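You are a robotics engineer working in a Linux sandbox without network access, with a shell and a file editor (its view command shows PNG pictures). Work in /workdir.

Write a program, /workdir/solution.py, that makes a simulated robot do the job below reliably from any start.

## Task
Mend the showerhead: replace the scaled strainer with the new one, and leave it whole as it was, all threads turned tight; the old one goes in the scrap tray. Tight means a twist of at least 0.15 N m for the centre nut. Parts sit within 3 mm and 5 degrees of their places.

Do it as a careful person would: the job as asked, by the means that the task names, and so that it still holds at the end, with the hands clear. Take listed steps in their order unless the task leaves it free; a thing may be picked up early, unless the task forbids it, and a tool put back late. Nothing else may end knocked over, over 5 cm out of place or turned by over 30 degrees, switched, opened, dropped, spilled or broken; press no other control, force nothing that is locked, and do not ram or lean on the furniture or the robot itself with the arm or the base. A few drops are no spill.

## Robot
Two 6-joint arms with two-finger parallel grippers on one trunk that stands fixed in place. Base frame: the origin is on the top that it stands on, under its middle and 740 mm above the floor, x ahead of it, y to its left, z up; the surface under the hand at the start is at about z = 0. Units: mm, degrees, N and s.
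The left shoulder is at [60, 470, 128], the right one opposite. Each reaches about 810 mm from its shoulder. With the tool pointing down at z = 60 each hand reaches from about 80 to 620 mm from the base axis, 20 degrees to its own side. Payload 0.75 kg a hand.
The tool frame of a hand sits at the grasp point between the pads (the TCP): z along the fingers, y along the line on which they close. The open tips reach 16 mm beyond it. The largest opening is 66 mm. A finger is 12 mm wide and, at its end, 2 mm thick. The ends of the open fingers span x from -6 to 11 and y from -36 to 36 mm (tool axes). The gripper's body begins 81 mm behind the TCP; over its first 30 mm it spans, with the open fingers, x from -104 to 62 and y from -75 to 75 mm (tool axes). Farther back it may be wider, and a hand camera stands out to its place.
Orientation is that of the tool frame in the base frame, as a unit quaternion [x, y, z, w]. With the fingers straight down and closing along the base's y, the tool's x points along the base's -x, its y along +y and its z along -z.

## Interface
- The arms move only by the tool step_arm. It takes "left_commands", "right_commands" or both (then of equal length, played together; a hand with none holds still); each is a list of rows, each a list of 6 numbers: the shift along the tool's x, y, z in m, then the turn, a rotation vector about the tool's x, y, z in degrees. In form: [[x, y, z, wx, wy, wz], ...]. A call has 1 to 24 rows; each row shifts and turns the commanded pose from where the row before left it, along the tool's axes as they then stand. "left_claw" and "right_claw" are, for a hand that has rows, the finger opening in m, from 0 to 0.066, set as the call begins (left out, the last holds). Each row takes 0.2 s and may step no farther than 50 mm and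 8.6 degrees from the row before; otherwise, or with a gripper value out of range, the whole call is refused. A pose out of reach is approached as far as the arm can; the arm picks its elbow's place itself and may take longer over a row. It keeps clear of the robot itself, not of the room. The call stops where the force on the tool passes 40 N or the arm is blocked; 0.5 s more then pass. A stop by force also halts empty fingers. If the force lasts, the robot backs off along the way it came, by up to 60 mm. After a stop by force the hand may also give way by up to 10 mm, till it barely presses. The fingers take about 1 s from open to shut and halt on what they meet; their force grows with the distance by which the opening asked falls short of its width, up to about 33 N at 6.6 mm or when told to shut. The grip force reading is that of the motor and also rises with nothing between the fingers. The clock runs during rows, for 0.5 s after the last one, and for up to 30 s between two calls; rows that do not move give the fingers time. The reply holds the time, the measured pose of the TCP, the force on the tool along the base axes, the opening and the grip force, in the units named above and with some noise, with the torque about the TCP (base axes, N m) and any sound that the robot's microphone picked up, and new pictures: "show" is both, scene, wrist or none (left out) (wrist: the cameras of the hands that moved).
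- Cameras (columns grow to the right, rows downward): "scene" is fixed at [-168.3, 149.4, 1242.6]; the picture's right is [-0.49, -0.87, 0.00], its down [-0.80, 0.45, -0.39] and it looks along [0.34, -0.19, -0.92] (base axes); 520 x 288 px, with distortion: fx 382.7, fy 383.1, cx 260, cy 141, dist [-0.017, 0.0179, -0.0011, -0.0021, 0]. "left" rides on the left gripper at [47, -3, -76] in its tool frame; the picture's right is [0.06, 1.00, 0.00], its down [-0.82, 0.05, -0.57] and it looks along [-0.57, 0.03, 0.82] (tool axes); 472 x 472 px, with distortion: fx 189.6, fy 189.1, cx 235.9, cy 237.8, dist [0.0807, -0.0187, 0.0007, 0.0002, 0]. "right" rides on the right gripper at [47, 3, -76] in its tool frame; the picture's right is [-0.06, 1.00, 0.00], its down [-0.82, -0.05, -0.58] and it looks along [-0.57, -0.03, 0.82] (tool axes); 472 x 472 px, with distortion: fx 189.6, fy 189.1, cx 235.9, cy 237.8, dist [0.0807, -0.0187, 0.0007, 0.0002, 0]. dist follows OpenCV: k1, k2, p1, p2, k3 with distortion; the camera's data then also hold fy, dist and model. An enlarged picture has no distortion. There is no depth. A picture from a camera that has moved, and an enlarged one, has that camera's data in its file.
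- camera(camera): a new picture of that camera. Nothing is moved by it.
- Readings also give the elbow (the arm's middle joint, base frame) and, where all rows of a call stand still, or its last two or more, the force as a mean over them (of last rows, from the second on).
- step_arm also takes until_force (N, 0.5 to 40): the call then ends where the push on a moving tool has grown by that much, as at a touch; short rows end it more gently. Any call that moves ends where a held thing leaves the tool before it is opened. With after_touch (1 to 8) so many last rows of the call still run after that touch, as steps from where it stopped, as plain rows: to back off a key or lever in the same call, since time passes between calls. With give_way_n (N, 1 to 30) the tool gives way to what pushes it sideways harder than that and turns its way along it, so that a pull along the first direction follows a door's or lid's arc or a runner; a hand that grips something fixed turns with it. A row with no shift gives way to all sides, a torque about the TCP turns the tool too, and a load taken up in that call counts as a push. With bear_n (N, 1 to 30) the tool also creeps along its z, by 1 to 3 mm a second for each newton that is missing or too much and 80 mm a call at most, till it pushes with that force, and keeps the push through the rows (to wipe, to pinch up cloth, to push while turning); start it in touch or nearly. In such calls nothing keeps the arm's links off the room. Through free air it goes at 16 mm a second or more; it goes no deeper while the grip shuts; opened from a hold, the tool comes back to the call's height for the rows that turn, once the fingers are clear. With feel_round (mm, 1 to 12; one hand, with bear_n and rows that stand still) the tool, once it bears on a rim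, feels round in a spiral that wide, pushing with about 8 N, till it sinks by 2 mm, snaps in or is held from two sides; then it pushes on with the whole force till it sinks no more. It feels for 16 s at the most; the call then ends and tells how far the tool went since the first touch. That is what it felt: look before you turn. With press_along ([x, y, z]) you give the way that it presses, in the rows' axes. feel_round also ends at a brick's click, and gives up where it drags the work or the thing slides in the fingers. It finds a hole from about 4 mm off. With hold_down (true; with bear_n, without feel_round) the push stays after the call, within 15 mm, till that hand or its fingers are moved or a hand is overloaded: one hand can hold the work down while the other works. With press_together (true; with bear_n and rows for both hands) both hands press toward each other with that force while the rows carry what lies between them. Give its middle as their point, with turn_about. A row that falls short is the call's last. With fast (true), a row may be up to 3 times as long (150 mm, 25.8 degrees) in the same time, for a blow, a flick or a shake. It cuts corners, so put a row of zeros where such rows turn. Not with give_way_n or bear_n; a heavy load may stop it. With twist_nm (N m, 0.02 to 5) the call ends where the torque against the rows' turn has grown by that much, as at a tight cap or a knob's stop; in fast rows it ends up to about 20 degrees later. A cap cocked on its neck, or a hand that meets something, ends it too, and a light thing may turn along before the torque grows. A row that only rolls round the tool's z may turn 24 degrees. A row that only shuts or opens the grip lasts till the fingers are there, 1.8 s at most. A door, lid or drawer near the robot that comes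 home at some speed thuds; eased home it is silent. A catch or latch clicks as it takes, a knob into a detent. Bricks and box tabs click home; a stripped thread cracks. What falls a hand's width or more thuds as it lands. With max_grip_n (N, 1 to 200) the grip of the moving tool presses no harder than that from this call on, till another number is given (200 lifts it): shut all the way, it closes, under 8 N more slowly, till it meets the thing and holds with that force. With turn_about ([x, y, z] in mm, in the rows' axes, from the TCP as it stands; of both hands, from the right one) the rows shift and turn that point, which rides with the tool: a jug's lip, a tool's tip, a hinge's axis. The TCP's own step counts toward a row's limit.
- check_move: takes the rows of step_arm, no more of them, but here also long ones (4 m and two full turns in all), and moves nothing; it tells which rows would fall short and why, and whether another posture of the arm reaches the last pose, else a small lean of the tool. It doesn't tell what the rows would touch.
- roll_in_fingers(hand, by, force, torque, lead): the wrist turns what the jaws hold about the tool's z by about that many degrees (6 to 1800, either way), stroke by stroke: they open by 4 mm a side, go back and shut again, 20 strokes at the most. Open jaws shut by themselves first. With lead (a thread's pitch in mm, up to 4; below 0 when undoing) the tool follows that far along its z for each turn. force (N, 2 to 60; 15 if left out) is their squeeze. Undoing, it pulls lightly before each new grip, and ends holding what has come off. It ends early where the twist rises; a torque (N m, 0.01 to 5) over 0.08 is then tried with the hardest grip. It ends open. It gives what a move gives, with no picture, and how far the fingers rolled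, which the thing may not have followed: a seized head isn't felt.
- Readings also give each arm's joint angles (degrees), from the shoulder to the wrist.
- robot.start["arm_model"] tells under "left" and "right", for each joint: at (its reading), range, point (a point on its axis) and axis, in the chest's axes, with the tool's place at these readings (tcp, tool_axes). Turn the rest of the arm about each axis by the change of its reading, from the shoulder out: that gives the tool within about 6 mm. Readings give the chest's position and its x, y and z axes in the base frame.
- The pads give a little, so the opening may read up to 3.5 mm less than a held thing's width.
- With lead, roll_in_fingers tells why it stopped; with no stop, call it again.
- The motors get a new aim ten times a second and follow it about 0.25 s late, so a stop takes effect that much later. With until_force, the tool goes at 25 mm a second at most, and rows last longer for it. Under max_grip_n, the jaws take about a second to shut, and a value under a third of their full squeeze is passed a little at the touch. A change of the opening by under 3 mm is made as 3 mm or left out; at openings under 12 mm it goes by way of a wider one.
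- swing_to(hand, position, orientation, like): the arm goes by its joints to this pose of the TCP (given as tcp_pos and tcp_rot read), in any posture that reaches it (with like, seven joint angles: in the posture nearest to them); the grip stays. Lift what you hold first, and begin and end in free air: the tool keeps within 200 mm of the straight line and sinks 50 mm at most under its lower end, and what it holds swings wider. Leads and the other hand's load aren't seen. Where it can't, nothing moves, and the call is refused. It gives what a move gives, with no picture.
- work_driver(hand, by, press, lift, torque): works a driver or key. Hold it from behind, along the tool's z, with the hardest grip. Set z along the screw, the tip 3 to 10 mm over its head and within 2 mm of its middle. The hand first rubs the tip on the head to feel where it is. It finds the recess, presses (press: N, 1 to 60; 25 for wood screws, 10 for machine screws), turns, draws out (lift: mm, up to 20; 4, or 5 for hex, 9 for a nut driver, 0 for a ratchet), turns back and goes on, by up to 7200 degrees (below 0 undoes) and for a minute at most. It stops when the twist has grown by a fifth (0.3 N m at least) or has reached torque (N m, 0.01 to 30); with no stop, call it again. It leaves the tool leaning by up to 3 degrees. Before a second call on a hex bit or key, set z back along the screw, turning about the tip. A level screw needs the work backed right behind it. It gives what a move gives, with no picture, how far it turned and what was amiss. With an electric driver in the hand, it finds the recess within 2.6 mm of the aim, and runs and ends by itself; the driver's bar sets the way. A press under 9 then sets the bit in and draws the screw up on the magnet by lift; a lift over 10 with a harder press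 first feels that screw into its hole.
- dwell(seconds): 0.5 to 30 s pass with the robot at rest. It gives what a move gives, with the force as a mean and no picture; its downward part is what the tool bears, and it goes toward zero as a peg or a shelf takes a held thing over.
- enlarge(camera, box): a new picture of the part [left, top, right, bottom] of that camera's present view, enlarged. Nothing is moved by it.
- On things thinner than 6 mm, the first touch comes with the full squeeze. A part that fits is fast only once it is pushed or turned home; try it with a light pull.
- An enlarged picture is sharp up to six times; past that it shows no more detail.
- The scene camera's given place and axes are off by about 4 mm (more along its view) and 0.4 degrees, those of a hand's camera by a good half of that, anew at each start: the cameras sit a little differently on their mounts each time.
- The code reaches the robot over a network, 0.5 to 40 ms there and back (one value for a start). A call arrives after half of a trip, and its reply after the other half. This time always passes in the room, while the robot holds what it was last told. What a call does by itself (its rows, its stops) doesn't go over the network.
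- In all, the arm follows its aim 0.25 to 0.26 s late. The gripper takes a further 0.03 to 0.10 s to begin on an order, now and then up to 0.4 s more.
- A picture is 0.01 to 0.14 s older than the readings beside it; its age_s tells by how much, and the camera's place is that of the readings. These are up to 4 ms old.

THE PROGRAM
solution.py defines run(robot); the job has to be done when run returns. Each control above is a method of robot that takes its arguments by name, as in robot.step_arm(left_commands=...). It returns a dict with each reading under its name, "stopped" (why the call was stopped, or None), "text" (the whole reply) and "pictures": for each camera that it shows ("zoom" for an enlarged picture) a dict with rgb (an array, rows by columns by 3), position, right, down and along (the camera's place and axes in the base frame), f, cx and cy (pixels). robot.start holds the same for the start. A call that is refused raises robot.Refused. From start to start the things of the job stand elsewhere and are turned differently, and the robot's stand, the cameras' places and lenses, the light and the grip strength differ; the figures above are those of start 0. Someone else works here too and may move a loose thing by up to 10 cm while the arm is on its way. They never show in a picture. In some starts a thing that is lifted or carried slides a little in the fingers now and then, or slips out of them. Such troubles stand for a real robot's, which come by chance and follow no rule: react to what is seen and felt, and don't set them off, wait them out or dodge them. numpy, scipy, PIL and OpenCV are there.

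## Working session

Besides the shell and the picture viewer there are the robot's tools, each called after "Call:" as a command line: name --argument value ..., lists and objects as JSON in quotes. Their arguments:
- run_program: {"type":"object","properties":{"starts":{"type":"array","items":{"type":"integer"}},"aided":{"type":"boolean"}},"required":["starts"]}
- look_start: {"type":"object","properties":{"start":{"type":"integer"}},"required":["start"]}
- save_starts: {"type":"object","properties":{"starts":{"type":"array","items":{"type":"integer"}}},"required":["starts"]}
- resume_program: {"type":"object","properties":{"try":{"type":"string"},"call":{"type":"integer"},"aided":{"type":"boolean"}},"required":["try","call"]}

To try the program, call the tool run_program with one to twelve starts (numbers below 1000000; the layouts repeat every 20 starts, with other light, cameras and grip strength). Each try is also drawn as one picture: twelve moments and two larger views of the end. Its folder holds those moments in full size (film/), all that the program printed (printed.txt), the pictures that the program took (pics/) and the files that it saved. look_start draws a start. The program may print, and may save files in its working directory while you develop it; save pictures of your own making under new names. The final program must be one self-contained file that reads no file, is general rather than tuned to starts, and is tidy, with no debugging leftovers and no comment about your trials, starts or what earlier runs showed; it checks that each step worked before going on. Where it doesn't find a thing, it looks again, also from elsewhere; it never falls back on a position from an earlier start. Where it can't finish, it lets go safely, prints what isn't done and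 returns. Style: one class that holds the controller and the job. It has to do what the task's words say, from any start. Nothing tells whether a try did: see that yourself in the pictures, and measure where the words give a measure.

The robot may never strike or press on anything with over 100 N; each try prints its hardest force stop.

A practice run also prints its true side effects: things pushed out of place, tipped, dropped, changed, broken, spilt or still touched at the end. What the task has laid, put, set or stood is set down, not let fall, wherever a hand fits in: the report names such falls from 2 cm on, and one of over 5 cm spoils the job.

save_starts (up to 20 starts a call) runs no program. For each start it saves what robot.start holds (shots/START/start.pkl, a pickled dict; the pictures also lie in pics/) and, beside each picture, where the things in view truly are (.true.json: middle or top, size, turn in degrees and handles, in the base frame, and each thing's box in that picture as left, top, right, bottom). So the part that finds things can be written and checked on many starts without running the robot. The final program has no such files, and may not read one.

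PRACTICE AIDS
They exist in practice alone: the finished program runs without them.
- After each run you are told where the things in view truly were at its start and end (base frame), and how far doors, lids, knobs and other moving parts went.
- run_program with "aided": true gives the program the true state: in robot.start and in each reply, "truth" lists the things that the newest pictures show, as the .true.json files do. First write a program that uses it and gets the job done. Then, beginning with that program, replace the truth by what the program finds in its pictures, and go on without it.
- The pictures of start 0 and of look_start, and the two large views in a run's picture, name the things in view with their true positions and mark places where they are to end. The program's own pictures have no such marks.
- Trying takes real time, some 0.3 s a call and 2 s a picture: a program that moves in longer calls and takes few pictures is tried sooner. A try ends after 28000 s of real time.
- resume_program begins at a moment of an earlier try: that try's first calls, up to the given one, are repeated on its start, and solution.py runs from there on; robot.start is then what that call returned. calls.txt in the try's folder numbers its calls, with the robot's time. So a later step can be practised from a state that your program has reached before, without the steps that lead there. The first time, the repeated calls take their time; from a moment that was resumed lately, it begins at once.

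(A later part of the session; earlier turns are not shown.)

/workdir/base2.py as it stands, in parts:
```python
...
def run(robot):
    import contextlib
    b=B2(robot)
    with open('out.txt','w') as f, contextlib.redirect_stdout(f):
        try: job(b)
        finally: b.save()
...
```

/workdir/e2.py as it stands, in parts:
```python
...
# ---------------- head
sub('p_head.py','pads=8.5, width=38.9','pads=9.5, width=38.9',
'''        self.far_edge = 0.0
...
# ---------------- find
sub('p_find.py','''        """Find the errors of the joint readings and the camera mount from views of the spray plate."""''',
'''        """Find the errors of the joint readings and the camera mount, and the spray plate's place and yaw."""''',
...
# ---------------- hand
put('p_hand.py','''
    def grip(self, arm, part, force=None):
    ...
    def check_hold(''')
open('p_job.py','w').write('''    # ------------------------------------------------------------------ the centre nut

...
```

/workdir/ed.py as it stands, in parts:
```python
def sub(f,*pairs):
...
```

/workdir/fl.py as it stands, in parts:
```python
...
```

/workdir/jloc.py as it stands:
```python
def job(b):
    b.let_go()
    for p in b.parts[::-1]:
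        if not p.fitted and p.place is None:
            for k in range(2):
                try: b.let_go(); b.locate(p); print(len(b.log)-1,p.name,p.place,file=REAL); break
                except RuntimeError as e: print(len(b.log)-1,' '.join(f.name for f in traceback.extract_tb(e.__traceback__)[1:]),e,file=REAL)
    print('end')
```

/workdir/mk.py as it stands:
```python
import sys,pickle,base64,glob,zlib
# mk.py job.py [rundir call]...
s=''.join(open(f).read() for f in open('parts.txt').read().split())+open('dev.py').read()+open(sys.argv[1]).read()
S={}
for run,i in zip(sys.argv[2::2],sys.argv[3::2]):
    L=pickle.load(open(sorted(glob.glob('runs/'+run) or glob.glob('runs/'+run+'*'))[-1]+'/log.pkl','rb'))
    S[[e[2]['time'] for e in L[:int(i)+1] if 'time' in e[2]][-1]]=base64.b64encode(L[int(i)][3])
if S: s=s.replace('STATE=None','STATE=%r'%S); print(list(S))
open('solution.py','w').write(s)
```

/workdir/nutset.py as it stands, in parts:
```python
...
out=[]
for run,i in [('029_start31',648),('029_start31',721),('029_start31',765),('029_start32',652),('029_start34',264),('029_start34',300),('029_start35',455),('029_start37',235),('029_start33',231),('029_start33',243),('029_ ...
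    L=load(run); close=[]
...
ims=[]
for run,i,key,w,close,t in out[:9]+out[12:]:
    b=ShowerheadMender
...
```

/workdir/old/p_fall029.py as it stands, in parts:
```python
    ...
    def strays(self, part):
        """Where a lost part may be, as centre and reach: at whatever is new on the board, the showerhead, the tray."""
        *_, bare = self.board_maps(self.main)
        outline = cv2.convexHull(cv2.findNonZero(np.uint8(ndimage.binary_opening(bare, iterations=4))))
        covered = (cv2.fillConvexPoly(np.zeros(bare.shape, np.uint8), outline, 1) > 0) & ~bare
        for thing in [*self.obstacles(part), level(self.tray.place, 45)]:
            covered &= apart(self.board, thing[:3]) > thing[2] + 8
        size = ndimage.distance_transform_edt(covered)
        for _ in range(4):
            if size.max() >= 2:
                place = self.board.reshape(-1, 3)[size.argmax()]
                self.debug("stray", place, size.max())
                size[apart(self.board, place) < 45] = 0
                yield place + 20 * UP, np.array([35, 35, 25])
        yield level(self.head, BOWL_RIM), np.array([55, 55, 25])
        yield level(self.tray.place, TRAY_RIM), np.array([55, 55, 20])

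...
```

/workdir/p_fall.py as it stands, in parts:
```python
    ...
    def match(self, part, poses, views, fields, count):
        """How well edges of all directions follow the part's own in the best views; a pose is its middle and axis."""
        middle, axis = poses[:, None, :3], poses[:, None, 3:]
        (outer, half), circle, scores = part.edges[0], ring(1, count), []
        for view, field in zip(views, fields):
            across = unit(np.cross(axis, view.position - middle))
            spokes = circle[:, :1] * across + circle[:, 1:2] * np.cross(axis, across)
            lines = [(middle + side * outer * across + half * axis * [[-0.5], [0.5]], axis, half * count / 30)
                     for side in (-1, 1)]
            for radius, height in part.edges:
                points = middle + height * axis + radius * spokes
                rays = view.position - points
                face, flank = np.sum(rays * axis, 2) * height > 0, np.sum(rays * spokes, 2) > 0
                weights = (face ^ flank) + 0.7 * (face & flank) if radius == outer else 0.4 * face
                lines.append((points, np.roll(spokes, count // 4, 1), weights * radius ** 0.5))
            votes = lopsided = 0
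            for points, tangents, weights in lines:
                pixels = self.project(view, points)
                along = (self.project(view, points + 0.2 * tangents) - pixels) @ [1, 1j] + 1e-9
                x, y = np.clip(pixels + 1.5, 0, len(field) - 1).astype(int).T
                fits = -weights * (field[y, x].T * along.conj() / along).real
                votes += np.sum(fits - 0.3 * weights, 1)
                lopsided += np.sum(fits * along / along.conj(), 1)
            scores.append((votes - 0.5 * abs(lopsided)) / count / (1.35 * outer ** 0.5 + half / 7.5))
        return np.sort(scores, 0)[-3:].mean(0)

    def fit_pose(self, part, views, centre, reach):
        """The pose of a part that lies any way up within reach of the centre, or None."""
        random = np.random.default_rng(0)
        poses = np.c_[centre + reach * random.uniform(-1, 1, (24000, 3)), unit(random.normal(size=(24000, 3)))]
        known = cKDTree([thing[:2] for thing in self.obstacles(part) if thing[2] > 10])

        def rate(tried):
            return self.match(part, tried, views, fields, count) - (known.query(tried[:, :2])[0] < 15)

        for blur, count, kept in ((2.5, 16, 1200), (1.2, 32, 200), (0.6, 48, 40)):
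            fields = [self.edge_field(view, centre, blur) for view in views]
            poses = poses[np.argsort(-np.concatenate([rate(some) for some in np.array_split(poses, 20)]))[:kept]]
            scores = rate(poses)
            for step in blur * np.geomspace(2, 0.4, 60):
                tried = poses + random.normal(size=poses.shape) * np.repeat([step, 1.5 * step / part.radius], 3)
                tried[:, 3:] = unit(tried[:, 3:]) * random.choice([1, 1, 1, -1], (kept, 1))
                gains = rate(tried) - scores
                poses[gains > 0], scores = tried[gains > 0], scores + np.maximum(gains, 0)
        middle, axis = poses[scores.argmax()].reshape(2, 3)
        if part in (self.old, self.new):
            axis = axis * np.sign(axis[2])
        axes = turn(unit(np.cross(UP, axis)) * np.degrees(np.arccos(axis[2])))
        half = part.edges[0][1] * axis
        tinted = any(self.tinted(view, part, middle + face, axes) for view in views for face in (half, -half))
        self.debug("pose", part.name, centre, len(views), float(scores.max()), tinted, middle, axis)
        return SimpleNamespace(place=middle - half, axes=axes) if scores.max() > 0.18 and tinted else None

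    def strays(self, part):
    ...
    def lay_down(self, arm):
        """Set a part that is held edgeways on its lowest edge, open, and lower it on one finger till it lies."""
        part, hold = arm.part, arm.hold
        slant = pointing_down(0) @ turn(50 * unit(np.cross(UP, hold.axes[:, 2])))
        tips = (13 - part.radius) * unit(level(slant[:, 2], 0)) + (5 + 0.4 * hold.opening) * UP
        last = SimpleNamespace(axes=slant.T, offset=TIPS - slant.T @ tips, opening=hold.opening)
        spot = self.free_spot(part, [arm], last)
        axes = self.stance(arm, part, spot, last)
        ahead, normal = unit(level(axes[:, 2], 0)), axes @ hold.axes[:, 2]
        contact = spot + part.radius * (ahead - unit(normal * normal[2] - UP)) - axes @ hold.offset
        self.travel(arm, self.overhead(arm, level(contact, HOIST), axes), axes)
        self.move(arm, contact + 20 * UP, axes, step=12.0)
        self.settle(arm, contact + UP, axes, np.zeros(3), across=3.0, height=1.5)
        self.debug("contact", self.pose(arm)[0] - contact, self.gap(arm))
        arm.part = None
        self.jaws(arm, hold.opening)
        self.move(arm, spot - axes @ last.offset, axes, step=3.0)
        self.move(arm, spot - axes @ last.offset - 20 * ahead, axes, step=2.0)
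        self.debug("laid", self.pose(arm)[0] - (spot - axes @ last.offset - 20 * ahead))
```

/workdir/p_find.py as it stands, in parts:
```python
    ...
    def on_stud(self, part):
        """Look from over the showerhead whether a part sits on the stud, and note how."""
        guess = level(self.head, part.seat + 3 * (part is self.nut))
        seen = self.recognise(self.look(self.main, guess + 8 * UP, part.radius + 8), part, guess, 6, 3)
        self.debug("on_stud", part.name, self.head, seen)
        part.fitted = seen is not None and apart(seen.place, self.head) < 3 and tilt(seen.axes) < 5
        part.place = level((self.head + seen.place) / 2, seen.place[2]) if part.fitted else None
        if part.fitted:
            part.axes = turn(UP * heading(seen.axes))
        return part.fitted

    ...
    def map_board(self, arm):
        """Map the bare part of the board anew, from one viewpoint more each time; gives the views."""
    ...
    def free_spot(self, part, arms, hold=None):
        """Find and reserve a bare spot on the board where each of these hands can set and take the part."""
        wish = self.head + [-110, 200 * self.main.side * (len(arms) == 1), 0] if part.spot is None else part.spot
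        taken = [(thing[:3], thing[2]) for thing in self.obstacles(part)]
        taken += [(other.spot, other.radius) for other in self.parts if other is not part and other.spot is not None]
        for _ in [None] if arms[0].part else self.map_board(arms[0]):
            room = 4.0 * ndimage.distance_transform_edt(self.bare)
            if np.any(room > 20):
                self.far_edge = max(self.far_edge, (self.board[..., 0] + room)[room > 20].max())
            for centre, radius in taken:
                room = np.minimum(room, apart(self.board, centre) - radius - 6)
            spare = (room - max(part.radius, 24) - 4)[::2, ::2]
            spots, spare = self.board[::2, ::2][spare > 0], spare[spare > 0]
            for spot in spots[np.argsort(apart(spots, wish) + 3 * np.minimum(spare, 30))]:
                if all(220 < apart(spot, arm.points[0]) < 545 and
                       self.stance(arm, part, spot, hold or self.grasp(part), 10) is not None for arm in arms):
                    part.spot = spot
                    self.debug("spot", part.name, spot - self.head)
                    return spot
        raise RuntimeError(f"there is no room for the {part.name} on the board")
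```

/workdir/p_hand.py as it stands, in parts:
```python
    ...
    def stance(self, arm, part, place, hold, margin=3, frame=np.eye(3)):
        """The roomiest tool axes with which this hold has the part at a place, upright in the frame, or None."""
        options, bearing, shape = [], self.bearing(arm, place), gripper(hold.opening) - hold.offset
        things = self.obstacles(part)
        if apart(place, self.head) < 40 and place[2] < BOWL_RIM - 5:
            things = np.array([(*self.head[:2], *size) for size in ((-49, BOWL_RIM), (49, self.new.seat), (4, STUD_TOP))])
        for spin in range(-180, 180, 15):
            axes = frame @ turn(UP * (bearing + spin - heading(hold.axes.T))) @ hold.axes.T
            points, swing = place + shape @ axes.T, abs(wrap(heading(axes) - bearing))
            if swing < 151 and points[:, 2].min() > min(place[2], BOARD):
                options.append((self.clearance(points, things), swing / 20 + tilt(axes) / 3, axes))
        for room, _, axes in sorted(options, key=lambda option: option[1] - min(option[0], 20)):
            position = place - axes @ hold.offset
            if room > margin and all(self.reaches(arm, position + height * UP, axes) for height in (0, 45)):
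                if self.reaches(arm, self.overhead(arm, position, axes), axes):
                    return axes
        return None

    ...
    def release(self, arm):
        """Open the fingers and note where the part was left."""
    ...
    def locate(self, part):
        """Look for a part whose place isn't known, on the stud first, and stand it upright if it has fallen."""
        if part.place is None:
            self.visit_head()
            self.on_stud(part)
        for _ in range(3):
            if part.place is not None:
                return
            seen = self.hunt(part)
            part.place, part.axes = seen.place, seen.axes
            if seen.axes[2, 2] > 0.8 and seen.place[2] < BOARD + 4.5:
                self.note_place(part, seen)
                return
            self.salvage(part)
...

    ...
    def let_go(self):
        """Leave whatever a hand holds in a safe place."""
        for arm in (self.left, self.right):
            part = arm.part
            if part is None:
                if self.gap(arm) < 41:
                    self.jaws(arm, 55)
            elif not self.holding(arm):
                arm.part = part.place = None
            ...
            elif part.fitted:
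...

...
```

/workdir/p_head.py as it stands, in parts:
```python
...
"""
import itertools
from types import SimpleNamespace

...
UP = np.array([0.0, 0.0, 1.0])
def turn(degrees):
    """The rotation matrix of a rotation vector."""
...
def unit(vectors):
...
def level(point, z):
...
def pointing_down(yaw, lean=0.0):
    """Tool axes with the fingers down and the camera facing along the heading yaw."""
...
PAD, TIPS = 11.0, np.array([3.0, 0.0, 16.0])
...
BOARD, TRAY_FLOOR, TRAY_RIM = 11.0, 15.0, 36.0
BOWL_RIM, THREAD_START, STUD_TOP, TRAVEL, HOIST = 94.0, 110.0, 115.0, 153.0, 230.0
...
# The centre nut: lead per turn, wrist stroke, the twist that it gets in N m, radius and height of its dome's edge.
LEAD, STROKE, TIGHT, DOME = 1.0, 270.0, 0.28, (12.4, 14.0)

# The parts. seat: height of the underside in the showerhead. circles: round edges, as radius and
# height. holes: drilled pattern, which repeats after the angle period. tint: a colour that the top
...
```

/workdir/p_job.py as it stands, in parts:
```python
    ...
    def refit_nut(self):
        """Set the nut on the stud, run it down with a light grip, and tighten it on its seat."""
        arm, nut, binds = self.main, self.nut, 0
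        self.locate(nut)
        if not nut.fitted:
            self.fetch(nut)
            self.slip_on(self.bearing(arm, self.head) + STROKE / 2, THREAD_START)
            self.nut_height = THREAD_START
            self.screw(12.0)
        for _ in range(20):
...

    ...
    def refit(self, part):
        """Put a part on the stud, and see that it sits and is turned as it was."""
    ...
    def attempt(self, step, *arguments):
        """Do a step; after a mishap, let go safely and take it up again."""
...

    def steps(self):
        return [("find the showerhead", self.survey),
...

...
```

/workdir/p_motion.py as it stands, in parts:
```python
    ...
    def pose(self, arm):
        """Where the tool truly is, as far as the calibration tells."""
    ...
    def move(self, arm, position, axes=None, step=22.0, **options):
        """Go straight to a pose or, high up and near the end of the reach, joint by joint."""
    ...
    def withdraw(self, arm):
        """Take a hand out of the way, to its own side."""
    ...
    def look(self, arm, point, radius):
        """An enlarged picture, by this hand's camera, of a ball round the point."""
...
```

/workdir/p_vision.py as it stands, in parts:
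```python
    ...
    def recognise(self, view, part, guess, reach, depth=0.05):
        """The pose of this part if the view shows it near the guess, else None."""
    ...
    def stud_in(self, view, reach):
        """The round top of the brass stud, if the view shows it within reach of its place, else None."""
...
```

Call:
resume_program --try "029_start33" --call 395 --aided true

```text
start 33: the program ran to its end; ended at 832 s after 55 calls; force stops 0; side effects: none; picture: runs/033_start33/film.png
truly, at the start (base frame, mm): new strainer middle [440.0, 136.0, 18.0], turned -94.0 degrees; spray plate middle [315.0, 110.0, 97.0], turned -90.0 degrees; centre nut middle [315.0, 110.0, 112.0], turned -90.0 degrees; scrap tray top [395.0, -90.0, 15.0], turned -90.0 degrees; showerhead middle [315.0, 110.0, 63.0], turned -90.0 degrees; showerhead work board middle [325.0, 110.0, 6.0], turned -90.0 degrees; scrap tray middle [395.0, -90.0, 24.0], turned -90.0 degrees; showerhead leaflet middle [594.0, 113.0, 133.0], turned -89.0 degrees
truly, at the end (base frame, mm): new strainer middle [440.0, 136.0, 18.0], turned -94.0 degrees; water spreader middle [315.0, 110.0, 84.0], turned -90.0 degrees; spray plate middle [232.0, 311.0, 18.0], turned -95.0 degrees; centre nut middle [349.0, 173.0, 24.0], turned 148.0 degrees; scrap tray top [395.0, -90.0, 15.0], turned -90.0 degrees; showerhead middle [315.0, 110.0, 63.0], turned -90.0 degrees; showerhead work board middle [325.0, 110.0, 6.0], turned -90.0 degrees; showerhead leaflet middle [594.0, 113.0, 133.0], turned -89.0 degrees; scrap tray middle [395.0, -90.0, 24.0], turned -90.0 degrees
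truly, parts that move: iron heat dial turns from 0 (shut) to 270 (open) degrees: 0 at the start, 0 to 0 on the way, 0 at the end
55 spray plate [227.33 312.32  11.  ]
end
```

Call:
resume_program --try "029_start34" --call 228 --aided true

```text
start 34: the program ran to its end; ended at 459 s after 43 calls; force stops 0; side effects: wj rose nut is still touched; picture: runs/034_start34/film.png
truly, at the start (base frame, mm): new strainer middle [492.0, 150.0, 18.0], turned -160.0 degrees; spray plate middle [365.0, 110.0, 97.0], turned -90.0 degrees; centre nut middle [365.0, 110.0, 112.0], turned -90.0 degrees; scrap tray top [445.0, -90.0, 15.0], turned -90.0 degrees; scrap tray middle [445.0, -90.0, 24.0], turned -90.0 degrees; showerhead middle [365.0, 110.0, 63.0], turned -90.0 degrees; showerhead work board middle [375.0, 110.0, 6.0], turned -90.0 degrees; showerhead leaflet middle [647.0, 122.0, 133.0], turned -91.0 degrees
truly, at the end (base frame, mm): new strainer middle [492.0, 150.0, 18.0], turned -160.0 degrees; spray plate middle [364.0, 110.0, 97.0], turned -91.0 degrees; centre nut middle [379.0, 142.0, 219.0], turned 140.0 degrees; scrap tray top [445.0, -90.0, 15.0], turned -90.0 degrees; showerhead middle [365.0, 110.0, 63.0], turned -90.0 degrees; showerhead work board middle [375.0, 110.0, 6.0], turned -90.0 degrees; showerhead leaflet middle [647.0, 122.0, 133.0], turned -91.0 degrees; scrap tray middle [445.0, -90.0, 24.0], turned -90.0 degrees
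43 let_go lay_down free_spot : there is no room for the centre nut on the board
43 locate salvage let_go let_go lay_down free_spot there is no room for the centre nut on the board
43 let_go lay_down free_spot : there is no room for the centre nut on the board
43 let_go let_go lay_down free_spot there is no room for the centre nut on the board
end
```

Call:
resume_program --try "029_start34" --call 313 --aided true

```text
start 34: the program ran to its end; ended at 653 s after 55 calls; force stops 0; side effects: none; picture: runs/035_start34/film.png
truly, at the start (base frame, mm): new strainer middle [492.0, 150.0, 18.0], turned -160.0 degrees; spray plate middle [365.0, 110.0, 97.0], turned -90.0 degrees; centre nut middle [365.0, 110.0, 112.0], turned -90.0 degrees; scrap tray top [445.0, -90.0, 15.0], turned -90.0 degrees; scrap tray middle [445.0, -90.0, 24.0], turned -90.0 degrees; showerhead middle [365.0, 110.0, 63.0], turned -90.0 degrees; showerhead work board middle [375.0, 110.0, 6.0], turned -90.0 degrees; showerhead leaflet middle [647.0, 122.0, 133.0], turned -91.0 degrees
truly, at the end (base frame, mm): new strainer middle [492.0, 150.0, 18.0], turned -160.0 degrees; spray plate middle [365.0, 109.0, 97.0], turned -90.0 degrees; centre nut middle [345.0, 243.0, 20.0], turned -78.0 degrees; scrap tray top [445.0, -90.0, 15.0], turned -90.0 degrees; showerhead middle [365.0, 110.0, 63.0], turned -90.0 degrees; showerhead work board middle [375.0, 110.0, 6.0], turned -90.0 degrees; showerhead leaflet middle [647.0, 122.0, 133.0], turned -91.0 degrees; scrap tray middle [445.0, -90.0, 24.0], turned -90.0 degrees
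55 centre nut [350.17 245.25  11.  ]
end
```

```bash
cd /workdir && for r in 032_start33 034_start34 035_start34; do echo $r; grep -vE "settle" runs/$r/out.txt | cut -c1-170; done; python3 tru.py 035_start34 nut | tail -20
```

```text
032_start33
   3 brass 0.90
   3 head <[309.45 110.01 115.01]  0.61>
   4 on_stud centre nut [309.45 110.01   0.  ] None
   33 pose centre nut [309.45 110.01  94.  ] 5 0.02 True [315.94  74.39  94.63] [ 0.1  -0.79  0.6 ]
   45 pose centre nut [448. -88.  31.] 5 -0.05 True [421.42 -41.74  32.02] [ 0.08 -0.54  0.84]
   58 pose centre nut [336. 176.  31.] 5 0.40 True [344.54 173.82  25.36] [-0.35 -0.72 -0.6 ]
   58 salvage left 2 42 [ 0. 42.  0.] [ 0.02 -0.23 -0.97] 58.09
   62 there [-0.18 -0.1   0.29]
   64 lifted 26.20
!! 65 let_go lay_down free_spot
!! 65 let_go lay_down free_spot
end
034_start34
   3 brass 0.84
   3 head <[370.54 111.71 115.01]  0.58>
   4 on_stud centre nut [370.54 111.71   0.  ] <[367.01 116.22 102.63]  0.41>
   33 pose centre nut [370.54 111.71  94.  ] 5 0.33 True [385.42 145.73  99.74] [ 0.04 -0.1  -0.99]
   33 salvage left -3 42 [ 0. 50.  0.] [ 0.4  -0.73 -0.55] -60.74
   40 there [-0.15 -0.18  0.89]
   42 lifted 24.10
!! 43 let_go lay_down free_spot
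!! 43 let_go lay_down free_spot
end
035_start34
   4 brass 0.87
   4 head <[370.64 111.57 115.01]  0.60>
   5 on_stud centre nut [370.64 111.57   0.  ] None
   33 pose centre nut [360. 268.  31.] 5 0.40 True [362.33 269.52  22.02] [-0.21 -0.44  0.88]
   33 salvage left 2 42 [  0. 180.   0.] [ 0.21  0.44 -0.88] 71.04
   37 there [ 0.51 -0.24  0.18]
   39 lifted 26.20
   41 spot centre nut [-14.64 128.43  11.  ]
   45 hold centre nut [ 0.6  0.  18.5] None
   47 hold centre nut [ 0.6  0.  18.5] None
   50 lowered centre nut [-1.57 -0.61  0.53]
   54 confirm centre nut [354.46 239.45  11.4 ] <[350.17 245.25  11.27]  0.78>
end
0 545.8 centre nut [356.0, 267.0, 20.0] 31.0 0 [11.0, 28.0]
38 622.5 centre nut [358.0, 267.0, 20.0] 32.0 4 [11.0, 30.0]
39 626.4 centre nut [352.0, 260.0, 77.0] 32.0 3 [67.0, 86.0]
40 628.6 centre nut [350.0, 260.0, 139.0] 32.0 3 [130.0, 149.0]
41 630.3 centre nut [355.0, 266.0, 216.0] 32.0 3 [207.0, 226.0]
42 635.9 centre nut [348.0, 240.0, 150.0] -80.0 25 [134.0, 166.0]
43 637.2 centre nut [349.0, 240.0, 142.0] -95.0 29 [126.0, 159.0]
44 639.8 centre nut [347.0, 241.0, 52.0] -96.0 29 [35.0, 68.0]
46 641.2 centre nut [348.0, 240.0, 34.0] -95.0 29 [17.0, 50.0]
48 643.0 centre nut [348.0, 240.0, 25.0] -95.0 28 [8.0, 41.0]
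49 643.9 centre nut [346.0, 242.0, 22.0] -74.0 12 [10.0, 34.0]
52 647.1 centre nut [345.0, 243.0, 20.0] -78.0 0 [11.0, 28.0]
```

```bash
cd /workdir && python3 - <<'E'
from ed import *
sub('p_fall.py','''        slant = pointing_down(0) @ turn(50 * unit(np.cross(UP, hold.axes[:, 2])))
''','''        slant = pointing_down(0) @ turn([50, 38, 0] * unit(np.cross(UP, hold.axes[:, 2])))
''')
sub('p_find.py','''        seen = self.recognise(self.look(self.main, guess + 8 * UP, part.radius + 8), part, guess, 6, 3)
''','''        view = self.look(self.main, guess + 8 * UP, part.radius + 8)
        bare = part is self.nut and not part.fitted and self.stud_in(view, 3)
        seen = None if bare else self.recognise(view, part, guess, 6, 3)
''')
sub('p_hand.py','seen.place[2] < BOARD + 4.5','seen.place[2] < BOARD + 5.5')
E
python3 mk.py jloc.py 029_start33 198 029_start34 228
```

```text
[318.1, 358.4]
```

Call:
resume_program --try "029_start33" --call 198 --aided true

```text
start 33: the program ran to its end; ended at 977 s after 279 calls; force stops 0; side effects: none; picture: runs/036_start33/film.png
truly, at the start (base frame, mm): new strainer middle [440.0, 136.0, 18.0], turned -94.0 degrees; spray plate middle [315.0, 110.0, 97.0], turned -90.0 degrees; centre nut middle [315.0, 110.0, 112.0], turned -90.0 degrees; scrap tray top [395.0, -90.0, 15.0], turned -90.0 degrees; showerhead middle [315.0, 110.0, 63.0], turned -90.0 degrees; showerhead work board middle [325.0, 110.0, 6.0], turned -90.0 degrees; scrap tray middle [395.0, -90.0, 24.0], turned -90.0 degrees; showerhead leaflet middle [594.0, 113.0, 133.0], turned -89.0 degrees
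truly, at the end (base frame, mm): new strainer middle [440.0, 136.0, 18.0], turned -94.0 degrees; spray plate middle [315.0, 109.0, 97.0], turned -91.0 degrees; centre nut middle [287.0, 361.0, 24.0], turned 65.0 degrees; scrap tray top [395.0, -90.0, 15.0], turned -90.0 degrees; showerhead middle [315.0, 110.0, 63.0], turned -90.0 degrees; showerhead work board middle [325.0, 110.0, 6.0], turned -90.0 degrees; scrap tray middle [395.0, -90.0, 24.0], turned -90.0 degrees; showerhead leaflet middle [594.0, 113.0, 133.0], turned -89.0 degrees
truly, parts that move: iron heat dial turns from 0 (shut) to 270 (open) degrees: 0 at the start, 0 to 0 on the way, 0 at the end
167 locate hunt the centre nut is not to be found within reach
279 locate hunt the centre nut is not to be found within reach
end
```

Call:
resume_program --try "029_start34" --call 228 --aided true

```text
start 34: the program ran to its end; ended at 818 s after 204 calls; force stops 0; side effects: none; picture: runs/037_start34/film.png
truly, at the start (base frame, mm): new strainer middle [492.0, 150.0, 18.0], turned -160.0 degrees; spray plate middle [365.0, 110.0, 97.0], turned -90.0 degrees; centre nut middle [365.0, 110.0, 112.0], turned -90.0 degrees; scrap tray top [445.0, -90.0, 15.0], turned -90.0 degrees; scrap tray middle [445.0, -90.0, 24.0], turned -90.0 degrees; showerhead middle [365.0, 110.0, 63.0], turned -90.0 degrees; showerhead work board middle [375.0, 110.0, 6.0], turned -90.0 degrees; showerhead leaflet middle [647.0, 122.0, 133.0], turned -91.0 degrees
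truly, at the end (base frame, mm): new strainer middle [492.0, 150.0, 18.0], turned -160.0 degrees; spray plate middle [365.0, 109.0, 97.0], turned -148.0 degrees; centre nut middle [330.0, 237.0, 24.0], turned 97.0 degrees; scrap tray top [445.0, -90.0, 15.0], turned -90.0 degrees; showerhead middle [365.0, 109.0, 63.0], turned -91.0 degrees; showerhead work board middle [375.0, 110.0, 6.0], turned -90.0 degrees; showerhead leaflet middle [647.0, 122.0, 133.0], turned -91.0 degrees; scrap tray middle [445.0, -90.0, 24.0], turned -90.0 degrees
39 locate salvage move glide follow stopped in row 4 (left hand): the held thing left the tool; the commanded pose is now the measured one
204 locate hunt the centre nut is not to be found within reach
end
```

```bash
cd /workdir && for r in 036_start33 037_start34; do echo $r; grep -vE "settle" runs/$r/out.txt | cut -c1-170; python3 tru.py $r nut | tail -22; done; python3 tru.py 037_start34 plate
```

```text
036_start33
   3 brass 0.90
   3 head <[309.44 109.98 115.01]  0.59>
   4 brass 0.91
   4 on_stud centre nut [309.44 109.98   0.  ] None
   33 pose centre nut [309.44 109.98  94.  ] 5 0.02 True [312.62  74.35  95.03] [ 0.11 -0.81  0.58]
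   44 pose centre nut [ 448. -120.   31.] 5 -0.01 False [ 458.74 -163.35    7.48] [-0.48  0.46  0.74]
   57 pose centre nut [336. 176.  31.] 5 0.41 True [344.62 173.52  24.84] [-0.36 -0.72 -0.59]
   57 salvage left 2 42 [ 0. 42.  0.] [-0.14 -0.16 -0.98] 66.38
   61 there [-1.06  0.09 -0.9 ]
   63 lifted 25.50
   64 spot centre nut [ -9.44 242.02  11.  ]
   67 contact [-0.9   0.04  0.29] 25.50
   70 laid [-1.79  0.77 -2.07]
   100 pose centre nut [309.44 109.98  94.  ] 5 -0.02 True [296.7  143.34  93.7 ] [ 0.45 -0.87 -0.19]
   111 pose centre nut [284. 364.  31.] 5 0.12 True [284.6  361.12  23.26] [0.31 0.11 0.94]
   122 pose centre nut [448. -96.  31.] 5 -0.02 True [ 423.04 -127.04   34.1 ] [-0.34 -0.09  0.94]
   134 pose centre nut [391.24 -87.81  35.  ] 5 0.04 True [364.19 -41.01  26.42] [-0.01 -0.99 -0.13]
   145 pose centre nut [332. -92.  31.] 5 -0.00 True [363.86 -43.08  29.42] [ 0.01 -0.99 -0.13]
   152 pose centre nut [388. -20.  31.] 3 -0.00 True [362.72 -44.4   35.29] [-0.04  0.98  0.18]
   167 pose centre nut [331.93 104.79  11.55] 5 -0.01 True [365.1  122.1   -3.71] [-0.41  0.05  0.91]
   169 brass 0.92
   169 head <[309.54 109.92 115.01]  0.63>
   170 brass 0.92
   170 on_stud centre nut [309.54 109.92   0.  ] None
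   199 pose centre nut [309.54 109.92  94.  ] 5 0.00 True [282.07  86.1   93.9 ] [-0.65 -0.49  0.59]
   210 pose centre nut [284. 364.  31.] 5 0.14 True [285.11 360.1   24.55] [-0.9   0.44 -0.01]
   221 pose centre nut [448. -80.  31.] 5 0.01 True [424.8  -43.65  32.01] [ 0.09 -0.6   0.79]
   233 pose centre nut [391.24 -87.81  35.  ] 5 0.04 True [364.25 -41.47  27.27] [ 0.01 -0.99 -0.14]
   244 pose centre nut [332. -92.  31.] 5 -0.02 True [363.59 -47.33  34.7 ] [-0.04 -0.99 -0.15]
   256 pose centre nut [384. -20.  31.] 5 0.01 True [358.77 -47.78  38.05] [0.01 0.42 0.91]
   279 pose centre nut [317.44  78.92  -0.04] 5 -0.03 True [339.52  72.98  -0.38] [0.49 0.63 0.6 ]
end
0 318.1 centre nut [349.0, 173.0, 24.0] 148.0 126 [7.0, 42.0]
63 463.1 centre nut [351.0, 177.0, 82.0] 147.0 127 [64.0, 100.0]
64 465.4 centre nut [349.0, 175.0, 219.0] 147.0 127 [201.0, 237.0]
65 470.8 centre nut [285.0, 361.0, 220.0] 61.0 100 [202.0, 238.0]
66 474.7 centre nut [283.0, 362.0, 44.0] 61.0 101 [26.0, 62.0]
67 476.6 centre nut [283.0, 362.0, 25.0] 61.0 101 [7.0, 43.0]
68 477.8 centre nut [287.0, 361.0, 24.0] 65.0 85 [6.0, 42.0]
037_start34
   3 brass 0.85
   3 head <[370.72 111.81 115.01]  0.62>
   4 brass 0.88
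   4 on_stud centre nut [370.72 111.81   0.  ] None
   33 pose centre nut [370.72 111.81  94.  ] 5 0.35 True [384.42 145.04  99.65] [-0.05 -0.1  -0.99]
   33 salvage left -3 42 [ 0. 50.  0.] [ 0.71 -0.24 -0.66] -13.31
   37 there [0.49 0.87 3.64]
  # 39 {'stopped': 'stopped in row 4 (left hand): the held thing left the tool; the commanded pose is now the measured one'}
   43 brass 0.87
   43 head <[371.05 111.15 115.01]  0.60>
   44 brass 0.89
   44 on_stud centre nut [371.05 111.15   0.  ] None
   73 pose centre nut [371.05 111.15  94.  ] 5 0.43 True [406.94 116.73  99.13] [-0.14 -0.06 -0.99]
   73 salvage left -3 42 [ 0. 50.  0.] [ 0.54  0.37 -0.75] 32.95
   79 there [-2.12 -2.87 -0.18]
   81 lifted 25.50
   82 spot centre nut [-15.05 128.85  11.  ]
   85 contact [-0.31  0.9  -0.15] 25.50
   88 laid [-0.84 -0.08 -1.64]
   118 pose centre nut [340. 240.  31.] 5 0.10 True [336.85 239.12  20.31] [ 0.3  -0.28  0.91]
   129 pose centre nut [371.05 111.15  94.  ] 5 -0.03 True [387.67  79.22  96.53] [-0.46  0.5   0.74]
   144 pose centre nut [392. -80.  31.] 5 0.04 True [422.15 -47.14  35.04] [-0.02 -0.98 -0.17]
   157 pose centre nut [304.  84.  31.] 5 -0.09 True [333.24 113.45  31.71] [-0.66  0.57  0.49]
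   171 pose centre nut [449.3 -88.5  35. ] 5 0.05 True [422.21 -41.47  25.55] [-0.03 -1.   -0.08]
   180 pose centre nut [516. 128.  31.] 3 -0.01 True [487.68 141.23  13.34] [0.41 0.59 0.7 ]
   189 pose centre nut [448. -20.  31.] 3 -0.07 True [423.64 -53.48  11.29] [0.05 0.96 0.26]
   204 pose centre nut [337.37 236.85  13.18] 5 0.09 True [337.01 238.73  21.21] [ 0.23 -0.2   0.95]
end
0 358.5 centre nut [379.0, 143.0, 98.0] 146.0 173 [88.0, 109.0]
37 435.3 centre nut [400.0, 119.0, 100.0] 94.0 177 [91.0, 109.0]
38 437.6 centre nut [401.0, 113.0, 99.0] 90.0 173 [89.0, 110.0]
39 439.4 centre nut [401.0, 115.0, 98.0] 90.0 173 [87.0, 109.0]
80 523.0 centre nut [401.0, 116.0, 98.0] 90.0 171 [87.0, 109.0]
81 527.0 centre nut [392.0, 108.0, 150.0] 90.0 171 [139.0, 161.0]
82 528.7 centre nut [401.0, 113.0, 217.0] 90.0 171 [206.0, 228.0]
83 534.3 centre nut [330.0, 236.0, 222.0] 96.0 92 [203.0, 241.0]
84 538.2 centre nut [328.0, 236.0, 45.0] 96.0 92 [26.0, 64.0]
85 540.1 centre nut [330.0, 237.0, 26.0] 96.0 92 [7.0, 45.0]
86 541.7 centre nut [330.0, 237.0, 24.0] 97.0 90 [6.0, 43.0]
0 358.5 spray plate [365.0, 110.0, 98.0] -90.0 7 [84.0, 113.0]
37 435.3 spray plate [365.0, 109.0, 97.0] -143.0 3 [87.0, 108.0]
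38 437.6 spray plate [365.0, 107.0, 99.0] -147.0 7 [85.0, 114.0]
39 439.4 spray plate [366.0, 109.0, 98.0] -147.0 7 [84.0, 112.0]
81 527.0 spray plate [365.0, 109.0, 97.0] -148.0 0 [90.0, 104.0]
```

```bash
cd /workdir && python3 - <<'E'
s=open('nutset.py').read().replace("('029_start34',358)]","('029_start34',358),('036_start33',57),('036_start33',111),('036_start33',210),('037_start34',118),('037_start34',204),('035_start34',33),('037_start34',73)]").replace('out[:9]+out[12:]','out[12:18]')
open('nutset.py','w').write(s)
E
python3 nutset.py; rm bs.pkl
```

```text
(no output)
```

View /workdir/pics/m.png

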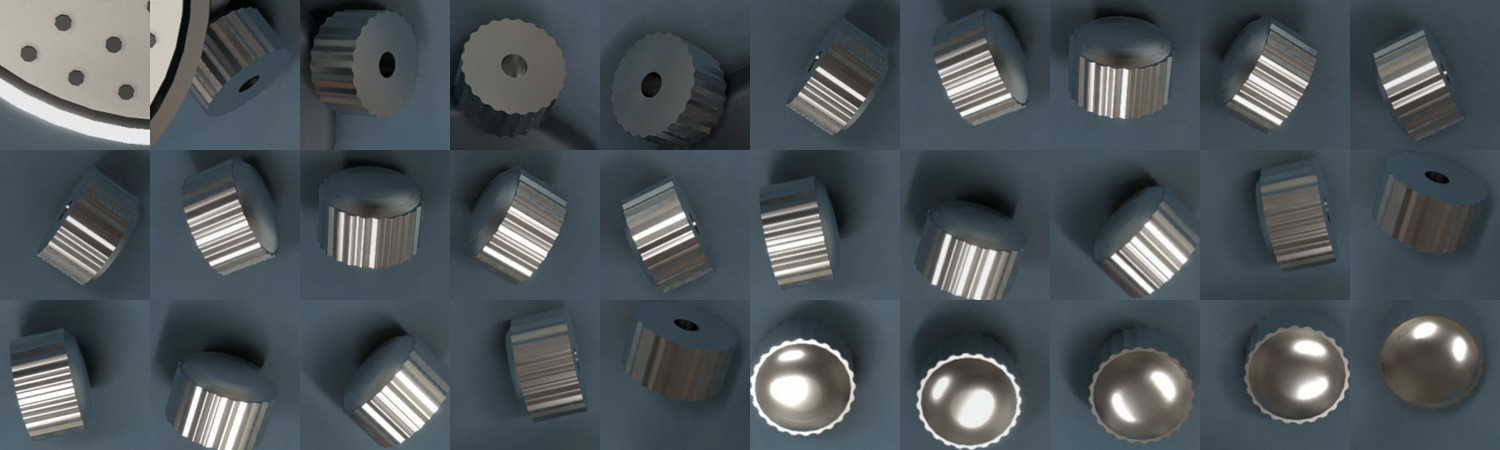

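```bash
cd /workdir && python3 - <<'E'
from ed import *
sub('p_fall.py','''            spokes = circle[:, :1] * across + circle[:, 1:2] * np.cross(axis, across)
            lines = [(middle + side * outer * across + half * axis * [[-0.5], [0.5]], axis, half * count / 30)
                     for side in (-1, 1)]
''','''            front = np.cross(across, axis)
            spokes = circle[:, :1] * across + circle[:, 1:2] * front
            weights = half * count / 22 * np.sum(front * unit(view.position - middle), 2)
            lines = [(middle + outer * (np.sin(angle) * across + np.cos(angle) * front) + half * axis * [[-0.6], [0.6]],
                      axis, weights) for angle in np.radians(FLUTES if part is self.nut else [-90, 90])]
''','''        return np.sort(scores, 0)[-3:].mean(0)
''','''        return 0.7 * np.sort(scores, 0)[-3:].mean(0) + 0.3 * np.maximum(scores, 0).mean(0)
''')
sub('p_head.py','''LEAD, STROKE, TIGHT, DOME = 1.0, 270.0, 0.28, (12.4, 14.0)
''','''LEAD, STROKE, TIGHT, DOME = 1.0, 270.0, 0.28, (12.4, 14.0)
FLUTES = [-90, -40, -20, 0, 20, 40, 90]
''')
E
time python3 st3.py 1
```

```text
029_start31 648 nut tilt 7 n 5 score 0.22 True err [ 0.64 -1.91 -3.  ] axis [-0.07  0.17  0.98] tilt 10
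029_start31 721 nut tilt 97 n 5 score 0.35 True err [ 1.54 -2.89  0.06] axis [-0.51  0.85 -0.1 ] tilt 96
029_start31 765 nut tilt 0 n 5 score 0.24 True err [ 3.57 -0.46  0.32] axis [-0.4  -0.15  0.9 ] tilt 26
029_start32 652 nut tilt 0 n 5 score 0.26 True err [4.96 3.26 1.02] axis [-0.36 -0.06  0.93] tilt 21
029_start34 264 nut tilt 173 n 5 score 0.23 True err [5.67 1.93 1.34] axis [-0.06 -0.11 -0.99] tilt 173
029_start34 300 nut tilt 173 n 5 score 0.29 True err [5.98 2.44 1.38] axis [-0.02 -0.11 -0.99] tilt 173
029_start35 455 nut tilt 7 n 5 score 0.17 True err [ 0.51  5.25 -1.16] axis [ 0.08 -0.11  0.99] tilt 8
029_start37 235 nut tilt 9 n 5 score 0.22 True err [-2.36 -1.35 -2.4 ] axis [ 0.04 -0.14  0.99] tilt 8
029_start33 231 nut tilt 126 n 5 score 0.05 True err [ -6.21 -70.3   68.84] axis [ 0.56 -0.12  0.82] tilt 35
029_start33 243 nut tilt 126 n 5 score -0.02 True err [  11.39 -303.32    6.58] axis [-0.1  -0.02  0.99] tilt 6
029_start34 347 nut tilt 180 n 5 score 0.01 True err [ -17.21 -110.81   61.49] axis [ 0.93 -0.33 -0.17] tilt 100
029_start34 358 nut tilt 180 n 5 score -0.02 True err [  69.2  -369.41    7.91] axis [-0.12 -0.03  0.99] tilt 7
036_start33 57 nut tilt 126 n 5 score 0.32 True err [-4.22  1.08  2.03] axis [-0.34 -0.7  -0.63] tilt 129
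036_start33 111 nut tilt 85 n 5 score 0.35 True err [-3.3  -0.41  0.78] axis [-0.87  0.48  0.14] tilt 82
036_start33 210 nut tilt 85 n 5 score 0.35 True err [-2.69 -0.37  2.08] axis [-0.89  0.45  0.07] tilt 86
037_start34 118 nut tilt 90 n 5 score 0.40 True err [7.26 2.26 0.51] axis [0.99 0.13 0.07] tilt 86
037_start34 204 nut tilt 90 n 5 score 0.45 True err [7.22 2.14 1.45] axis [0.99 0.11 0.05] tilt 87
035_start34 33 nut tilt 0 n 5 score 0.26 True err [ 6.57  2.87 -0.16] axis [-0.22 -0.37  0.9 ] tilt 26
037_start34 73 nut tilt 173 n 5 score 0.31 True err [5.85 1.85 1.38] axis [-0.15 -0.06 -0.99] tilt 170
024_start18 180 nut tilt 159 n 2 score 0.05 True err [ 0.22 -0.43  2.16] axis [ 0.26 -0.51 -0.82] tilt 145
024_start3 207 plate tilt 180 n 3 score 0.65 True err [-3.74  5.31  4.87] axis [-0.02  0.01 -1.  ] tilt 179
024_start3 237 spreader tilt 0 n 3 score 0.70 True err [-4.4   5.92 -6.  ] axis [-0.    0.02  1.  ] tilt 1
024_start5 223 spreader tilt 180 n 3 score 0.66 True err [0.76 1.8  4.35] axis [-0.02 -0.   -1.  ] tilt 179
024_start5 252 old tilt 90 n 3 score 0.33 True err [ 1.23  0.88 -0.85] axis [ 0.24 -0.97  0.  ] tilt 90
024_start1 241 spreader tilt 178 n 2 score 0.63 True err [1.94 2.8  4.98] axis [-0.07  0.04 -1.  ] tilt 176
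024_start1 271 old tilt 90 n 2 score 0.15 True err [ 2.11  1.88 -1.32] axis [-0.95 -0.3   0.02] tilt 89
024_start10 199 plate tilt 8 n 2 score 0.66 True err [ 0.74  1.85 -5.74] axis [-0.04  0.13  0.99] tilt 8
024_start17 225 plate tilt 57 n 3 score 0.51 True err [-3.39 -5.93 -3.44] axis [0.43 0.7  0.57] tilt 56
024_start17 280 old tilt 39 n 3 score 0.46 True err [-1.53 -1.56  1.09] axis [-0.63 -0.09  0.77] tilt 39
024_start18 180 nut tilt 159 n 2 score 0.29 True err [ 0.1  -0.78  1.32] axis [-0.17  0.33 -0.93] tilt 158
real	4m53.172s
user	4m52.121s
sys	0m1.136s
```

```bash
cd /workdir && python3 fl.py 029_start3{0,1,2,3,4,5,6,7} 2>&1 | grep -E " pose " | grep -v nut | cut -c1-200 | awk 'NR<40'
```

```text
 300 pose water spreader [268. 204. 31.] 5 0.95 True [266.08 205.67 22.32] [-0.01 0.01 -1. ] | TRUE [-48. 144.  18.] 180
 346 pose water spreader [336. 168. 31.] 5 0.94 True [346.72 192.55 12.27] [-0.01 0. 1. ] | TRUE [ 32. 129.  18.] 0
 404 pose scaled strainer [316.07 63.16 94. ] 5 0.73 True [292.99 62.22 69.19] [ 0.05 -0.07 1. ] | TRUE [-23.  -1.  70.] 180
 436 pose scaled strainer [316.14 62.99 94. ] 5 0.73 True [292.56 62.09 69.24] [ 0.05 -0.02 1. ] | TRUE [-23.  -1.  70.] 180
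 468 pose scaled strainer [316.15 63.27 94. ] 5 0.72 True [293.06 61.98 68.89] [ 0.05 -0.03 1. ] | TRUE [-23.  -1.  70.] 180
 500 pose scaled strainer [316.26 63.29 94. ] 5 0.74 True [293.02 62.2 69.36] [ 0.02 -0.02 1. ] | TRUE [-23.  -1.  70.] 180
 532 pose scaled strainer [316.37 62.94 94. ] 5 0.73 True [292.77 62.23 69.72] [ 0.02 -0.03 1. ] | TRUE [-23.  -1.  70.] 180
 417 pose water spreader [276. 116. 31.] 5 0.91 True [290.08 129.44 24.76] [-0.26 -0.2 0.95] | TRUE [-30. 116.  30.] 19
 528 pose spray plate [248. 44. 31.] 5 0.21 True [268.82 17.12 19.52] [ 0.98 0.15 -0.08] | TRUE [-27.  43. 101.] 8
 539 pose spray plate [317.16 12.49 94. ] 5 0.80 True [291.04 54.56 95.29] [-0.08 0.11 0.99] | TRUE [-27.  43. 101.] 8
 428 pose spray plate [264. 184. 31.] 5 0.80 True [285.75 187.35 50.35] [-0.15 0.8 0.58] | TRUE [-25.  81.  54.] 55
 464 pose spray plate [264. 184. 31.] 5 0.80 True [285.94 187.29 50.22] [-0.15 0.81 0.57] | TRUE [-25.  81.  54.] 55
 500 pose spray plate [264. 184. 31.] 5 0.79 True [285.7 187.21 50.37] [-0.15 0.81 0.57] | TRUE [-25.  81.  54.] 55
 536 pose spray plate [268. 188. 31.] 5 0.80 True [285.62 187.49 50.45] [-0.15 0.8 0.58] | TRUE [-25.  81.  54.] 55
 441 pose water spreader [ 264. -200. 31.] 5 0.93 True [ 273.71 -187.53 12.17] [ 0. -0.01 1. ] | TRUE [-89. -96.  18.] 0
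 306 pose spray plate [316. 172. 31.] 5 0.82 True [326.7 167.37 54.63] [-0.53 0.76 0.37] | TRUE [-40.  63.  57.] 68
 418 pose scaled strainer [363.08 108.29 94. ] 5 0.79 True [324.16 79.96 100.95] [0.05 0. 1. ] | TRUE [-39. -28. 101.] 0
```

```bash
cd /workdir && python3 - <<'E'
from ed import *
sub('p_fall.py','''        return SimpleNamespace(place=middle - half, axes=axes) if scores.max() > 0.18 and tinted else None
''','''        if not tinted or scores.max() < 0.06 + part.radius / 200:
            return None
        return SimpleNamespace(place=middle - half, axes=axes)
''')
sub('p_find.py','''for _ in [None] if arms[0].part else self.map_board(arms[0]):''','''for _ in itertools.chain([None] if arms[0].part else [], self.map_board(arms[0])):''')
sub('p_job.py','''        arm, nut, binds = self.main, self.nut, 0
        self.locate(nut)
        if not nut.fitted:
''','''        arm, nut, binds = self.main, self.nut, 0
        lost = nut.place is None
        self.locate(nut)
        if not nut.fitted:
            if lost:
                self.refit(self.plate)
''','''    def steps(self):''','''    def abandon(self, arm):
        """As a last resort, lower what a hand holds till it rests, wherever that is, and open the fingers."""
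        tcp, tool = self.pose(arm)
        for z in np.arange(tcp[2], TIPS[2], -5.0):
            self.move(arm, level(tcp, z), tool, step=3.0)
            if self.pose(arm)[0][2] > z + 6:
                break
        self.release(arm)

    def steps(self):''','''        for arm in (self.left, self.right):
            self.attempt(self.withdraw, arm)
''','''        for arm in (self.left, self.right):
            if not self.attempt(self.withdraw, arm) and arm.part:
                with contextlib.suppress(RuntimeError):
                    self.abandon(arm)
                    self.withdraw(arm)
''')
sub('p_head.py','import itertools\n','import contextlib\nimport itertools\n')
sub('p_hand.py','''            things = np.array([(*self.head[:2], *size) for size in ((-49, BOWL_RIM), (49, self.new.seat), (4, STUD_TOP))])
''','''            bowl = [(-49, BOWL_RIM), (49, self.new.seat), (4, STUD_TOP)]
            things = np.array([(*self.head[:2], *size) for size in bowl])
''','''        for _ in range(3):
            if part.place is not None:''','''        for _ in range(4):
            if part.place is not None:''')
E
sed -i 's/^SEED=0/SEED=1/' jinj.py; python3 mk.py jinj.py; du -sh runs; df -h . | tail -1
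```

```text
4.5G	runs
/dev/vda        252G  6.2G   75G   8% /
```

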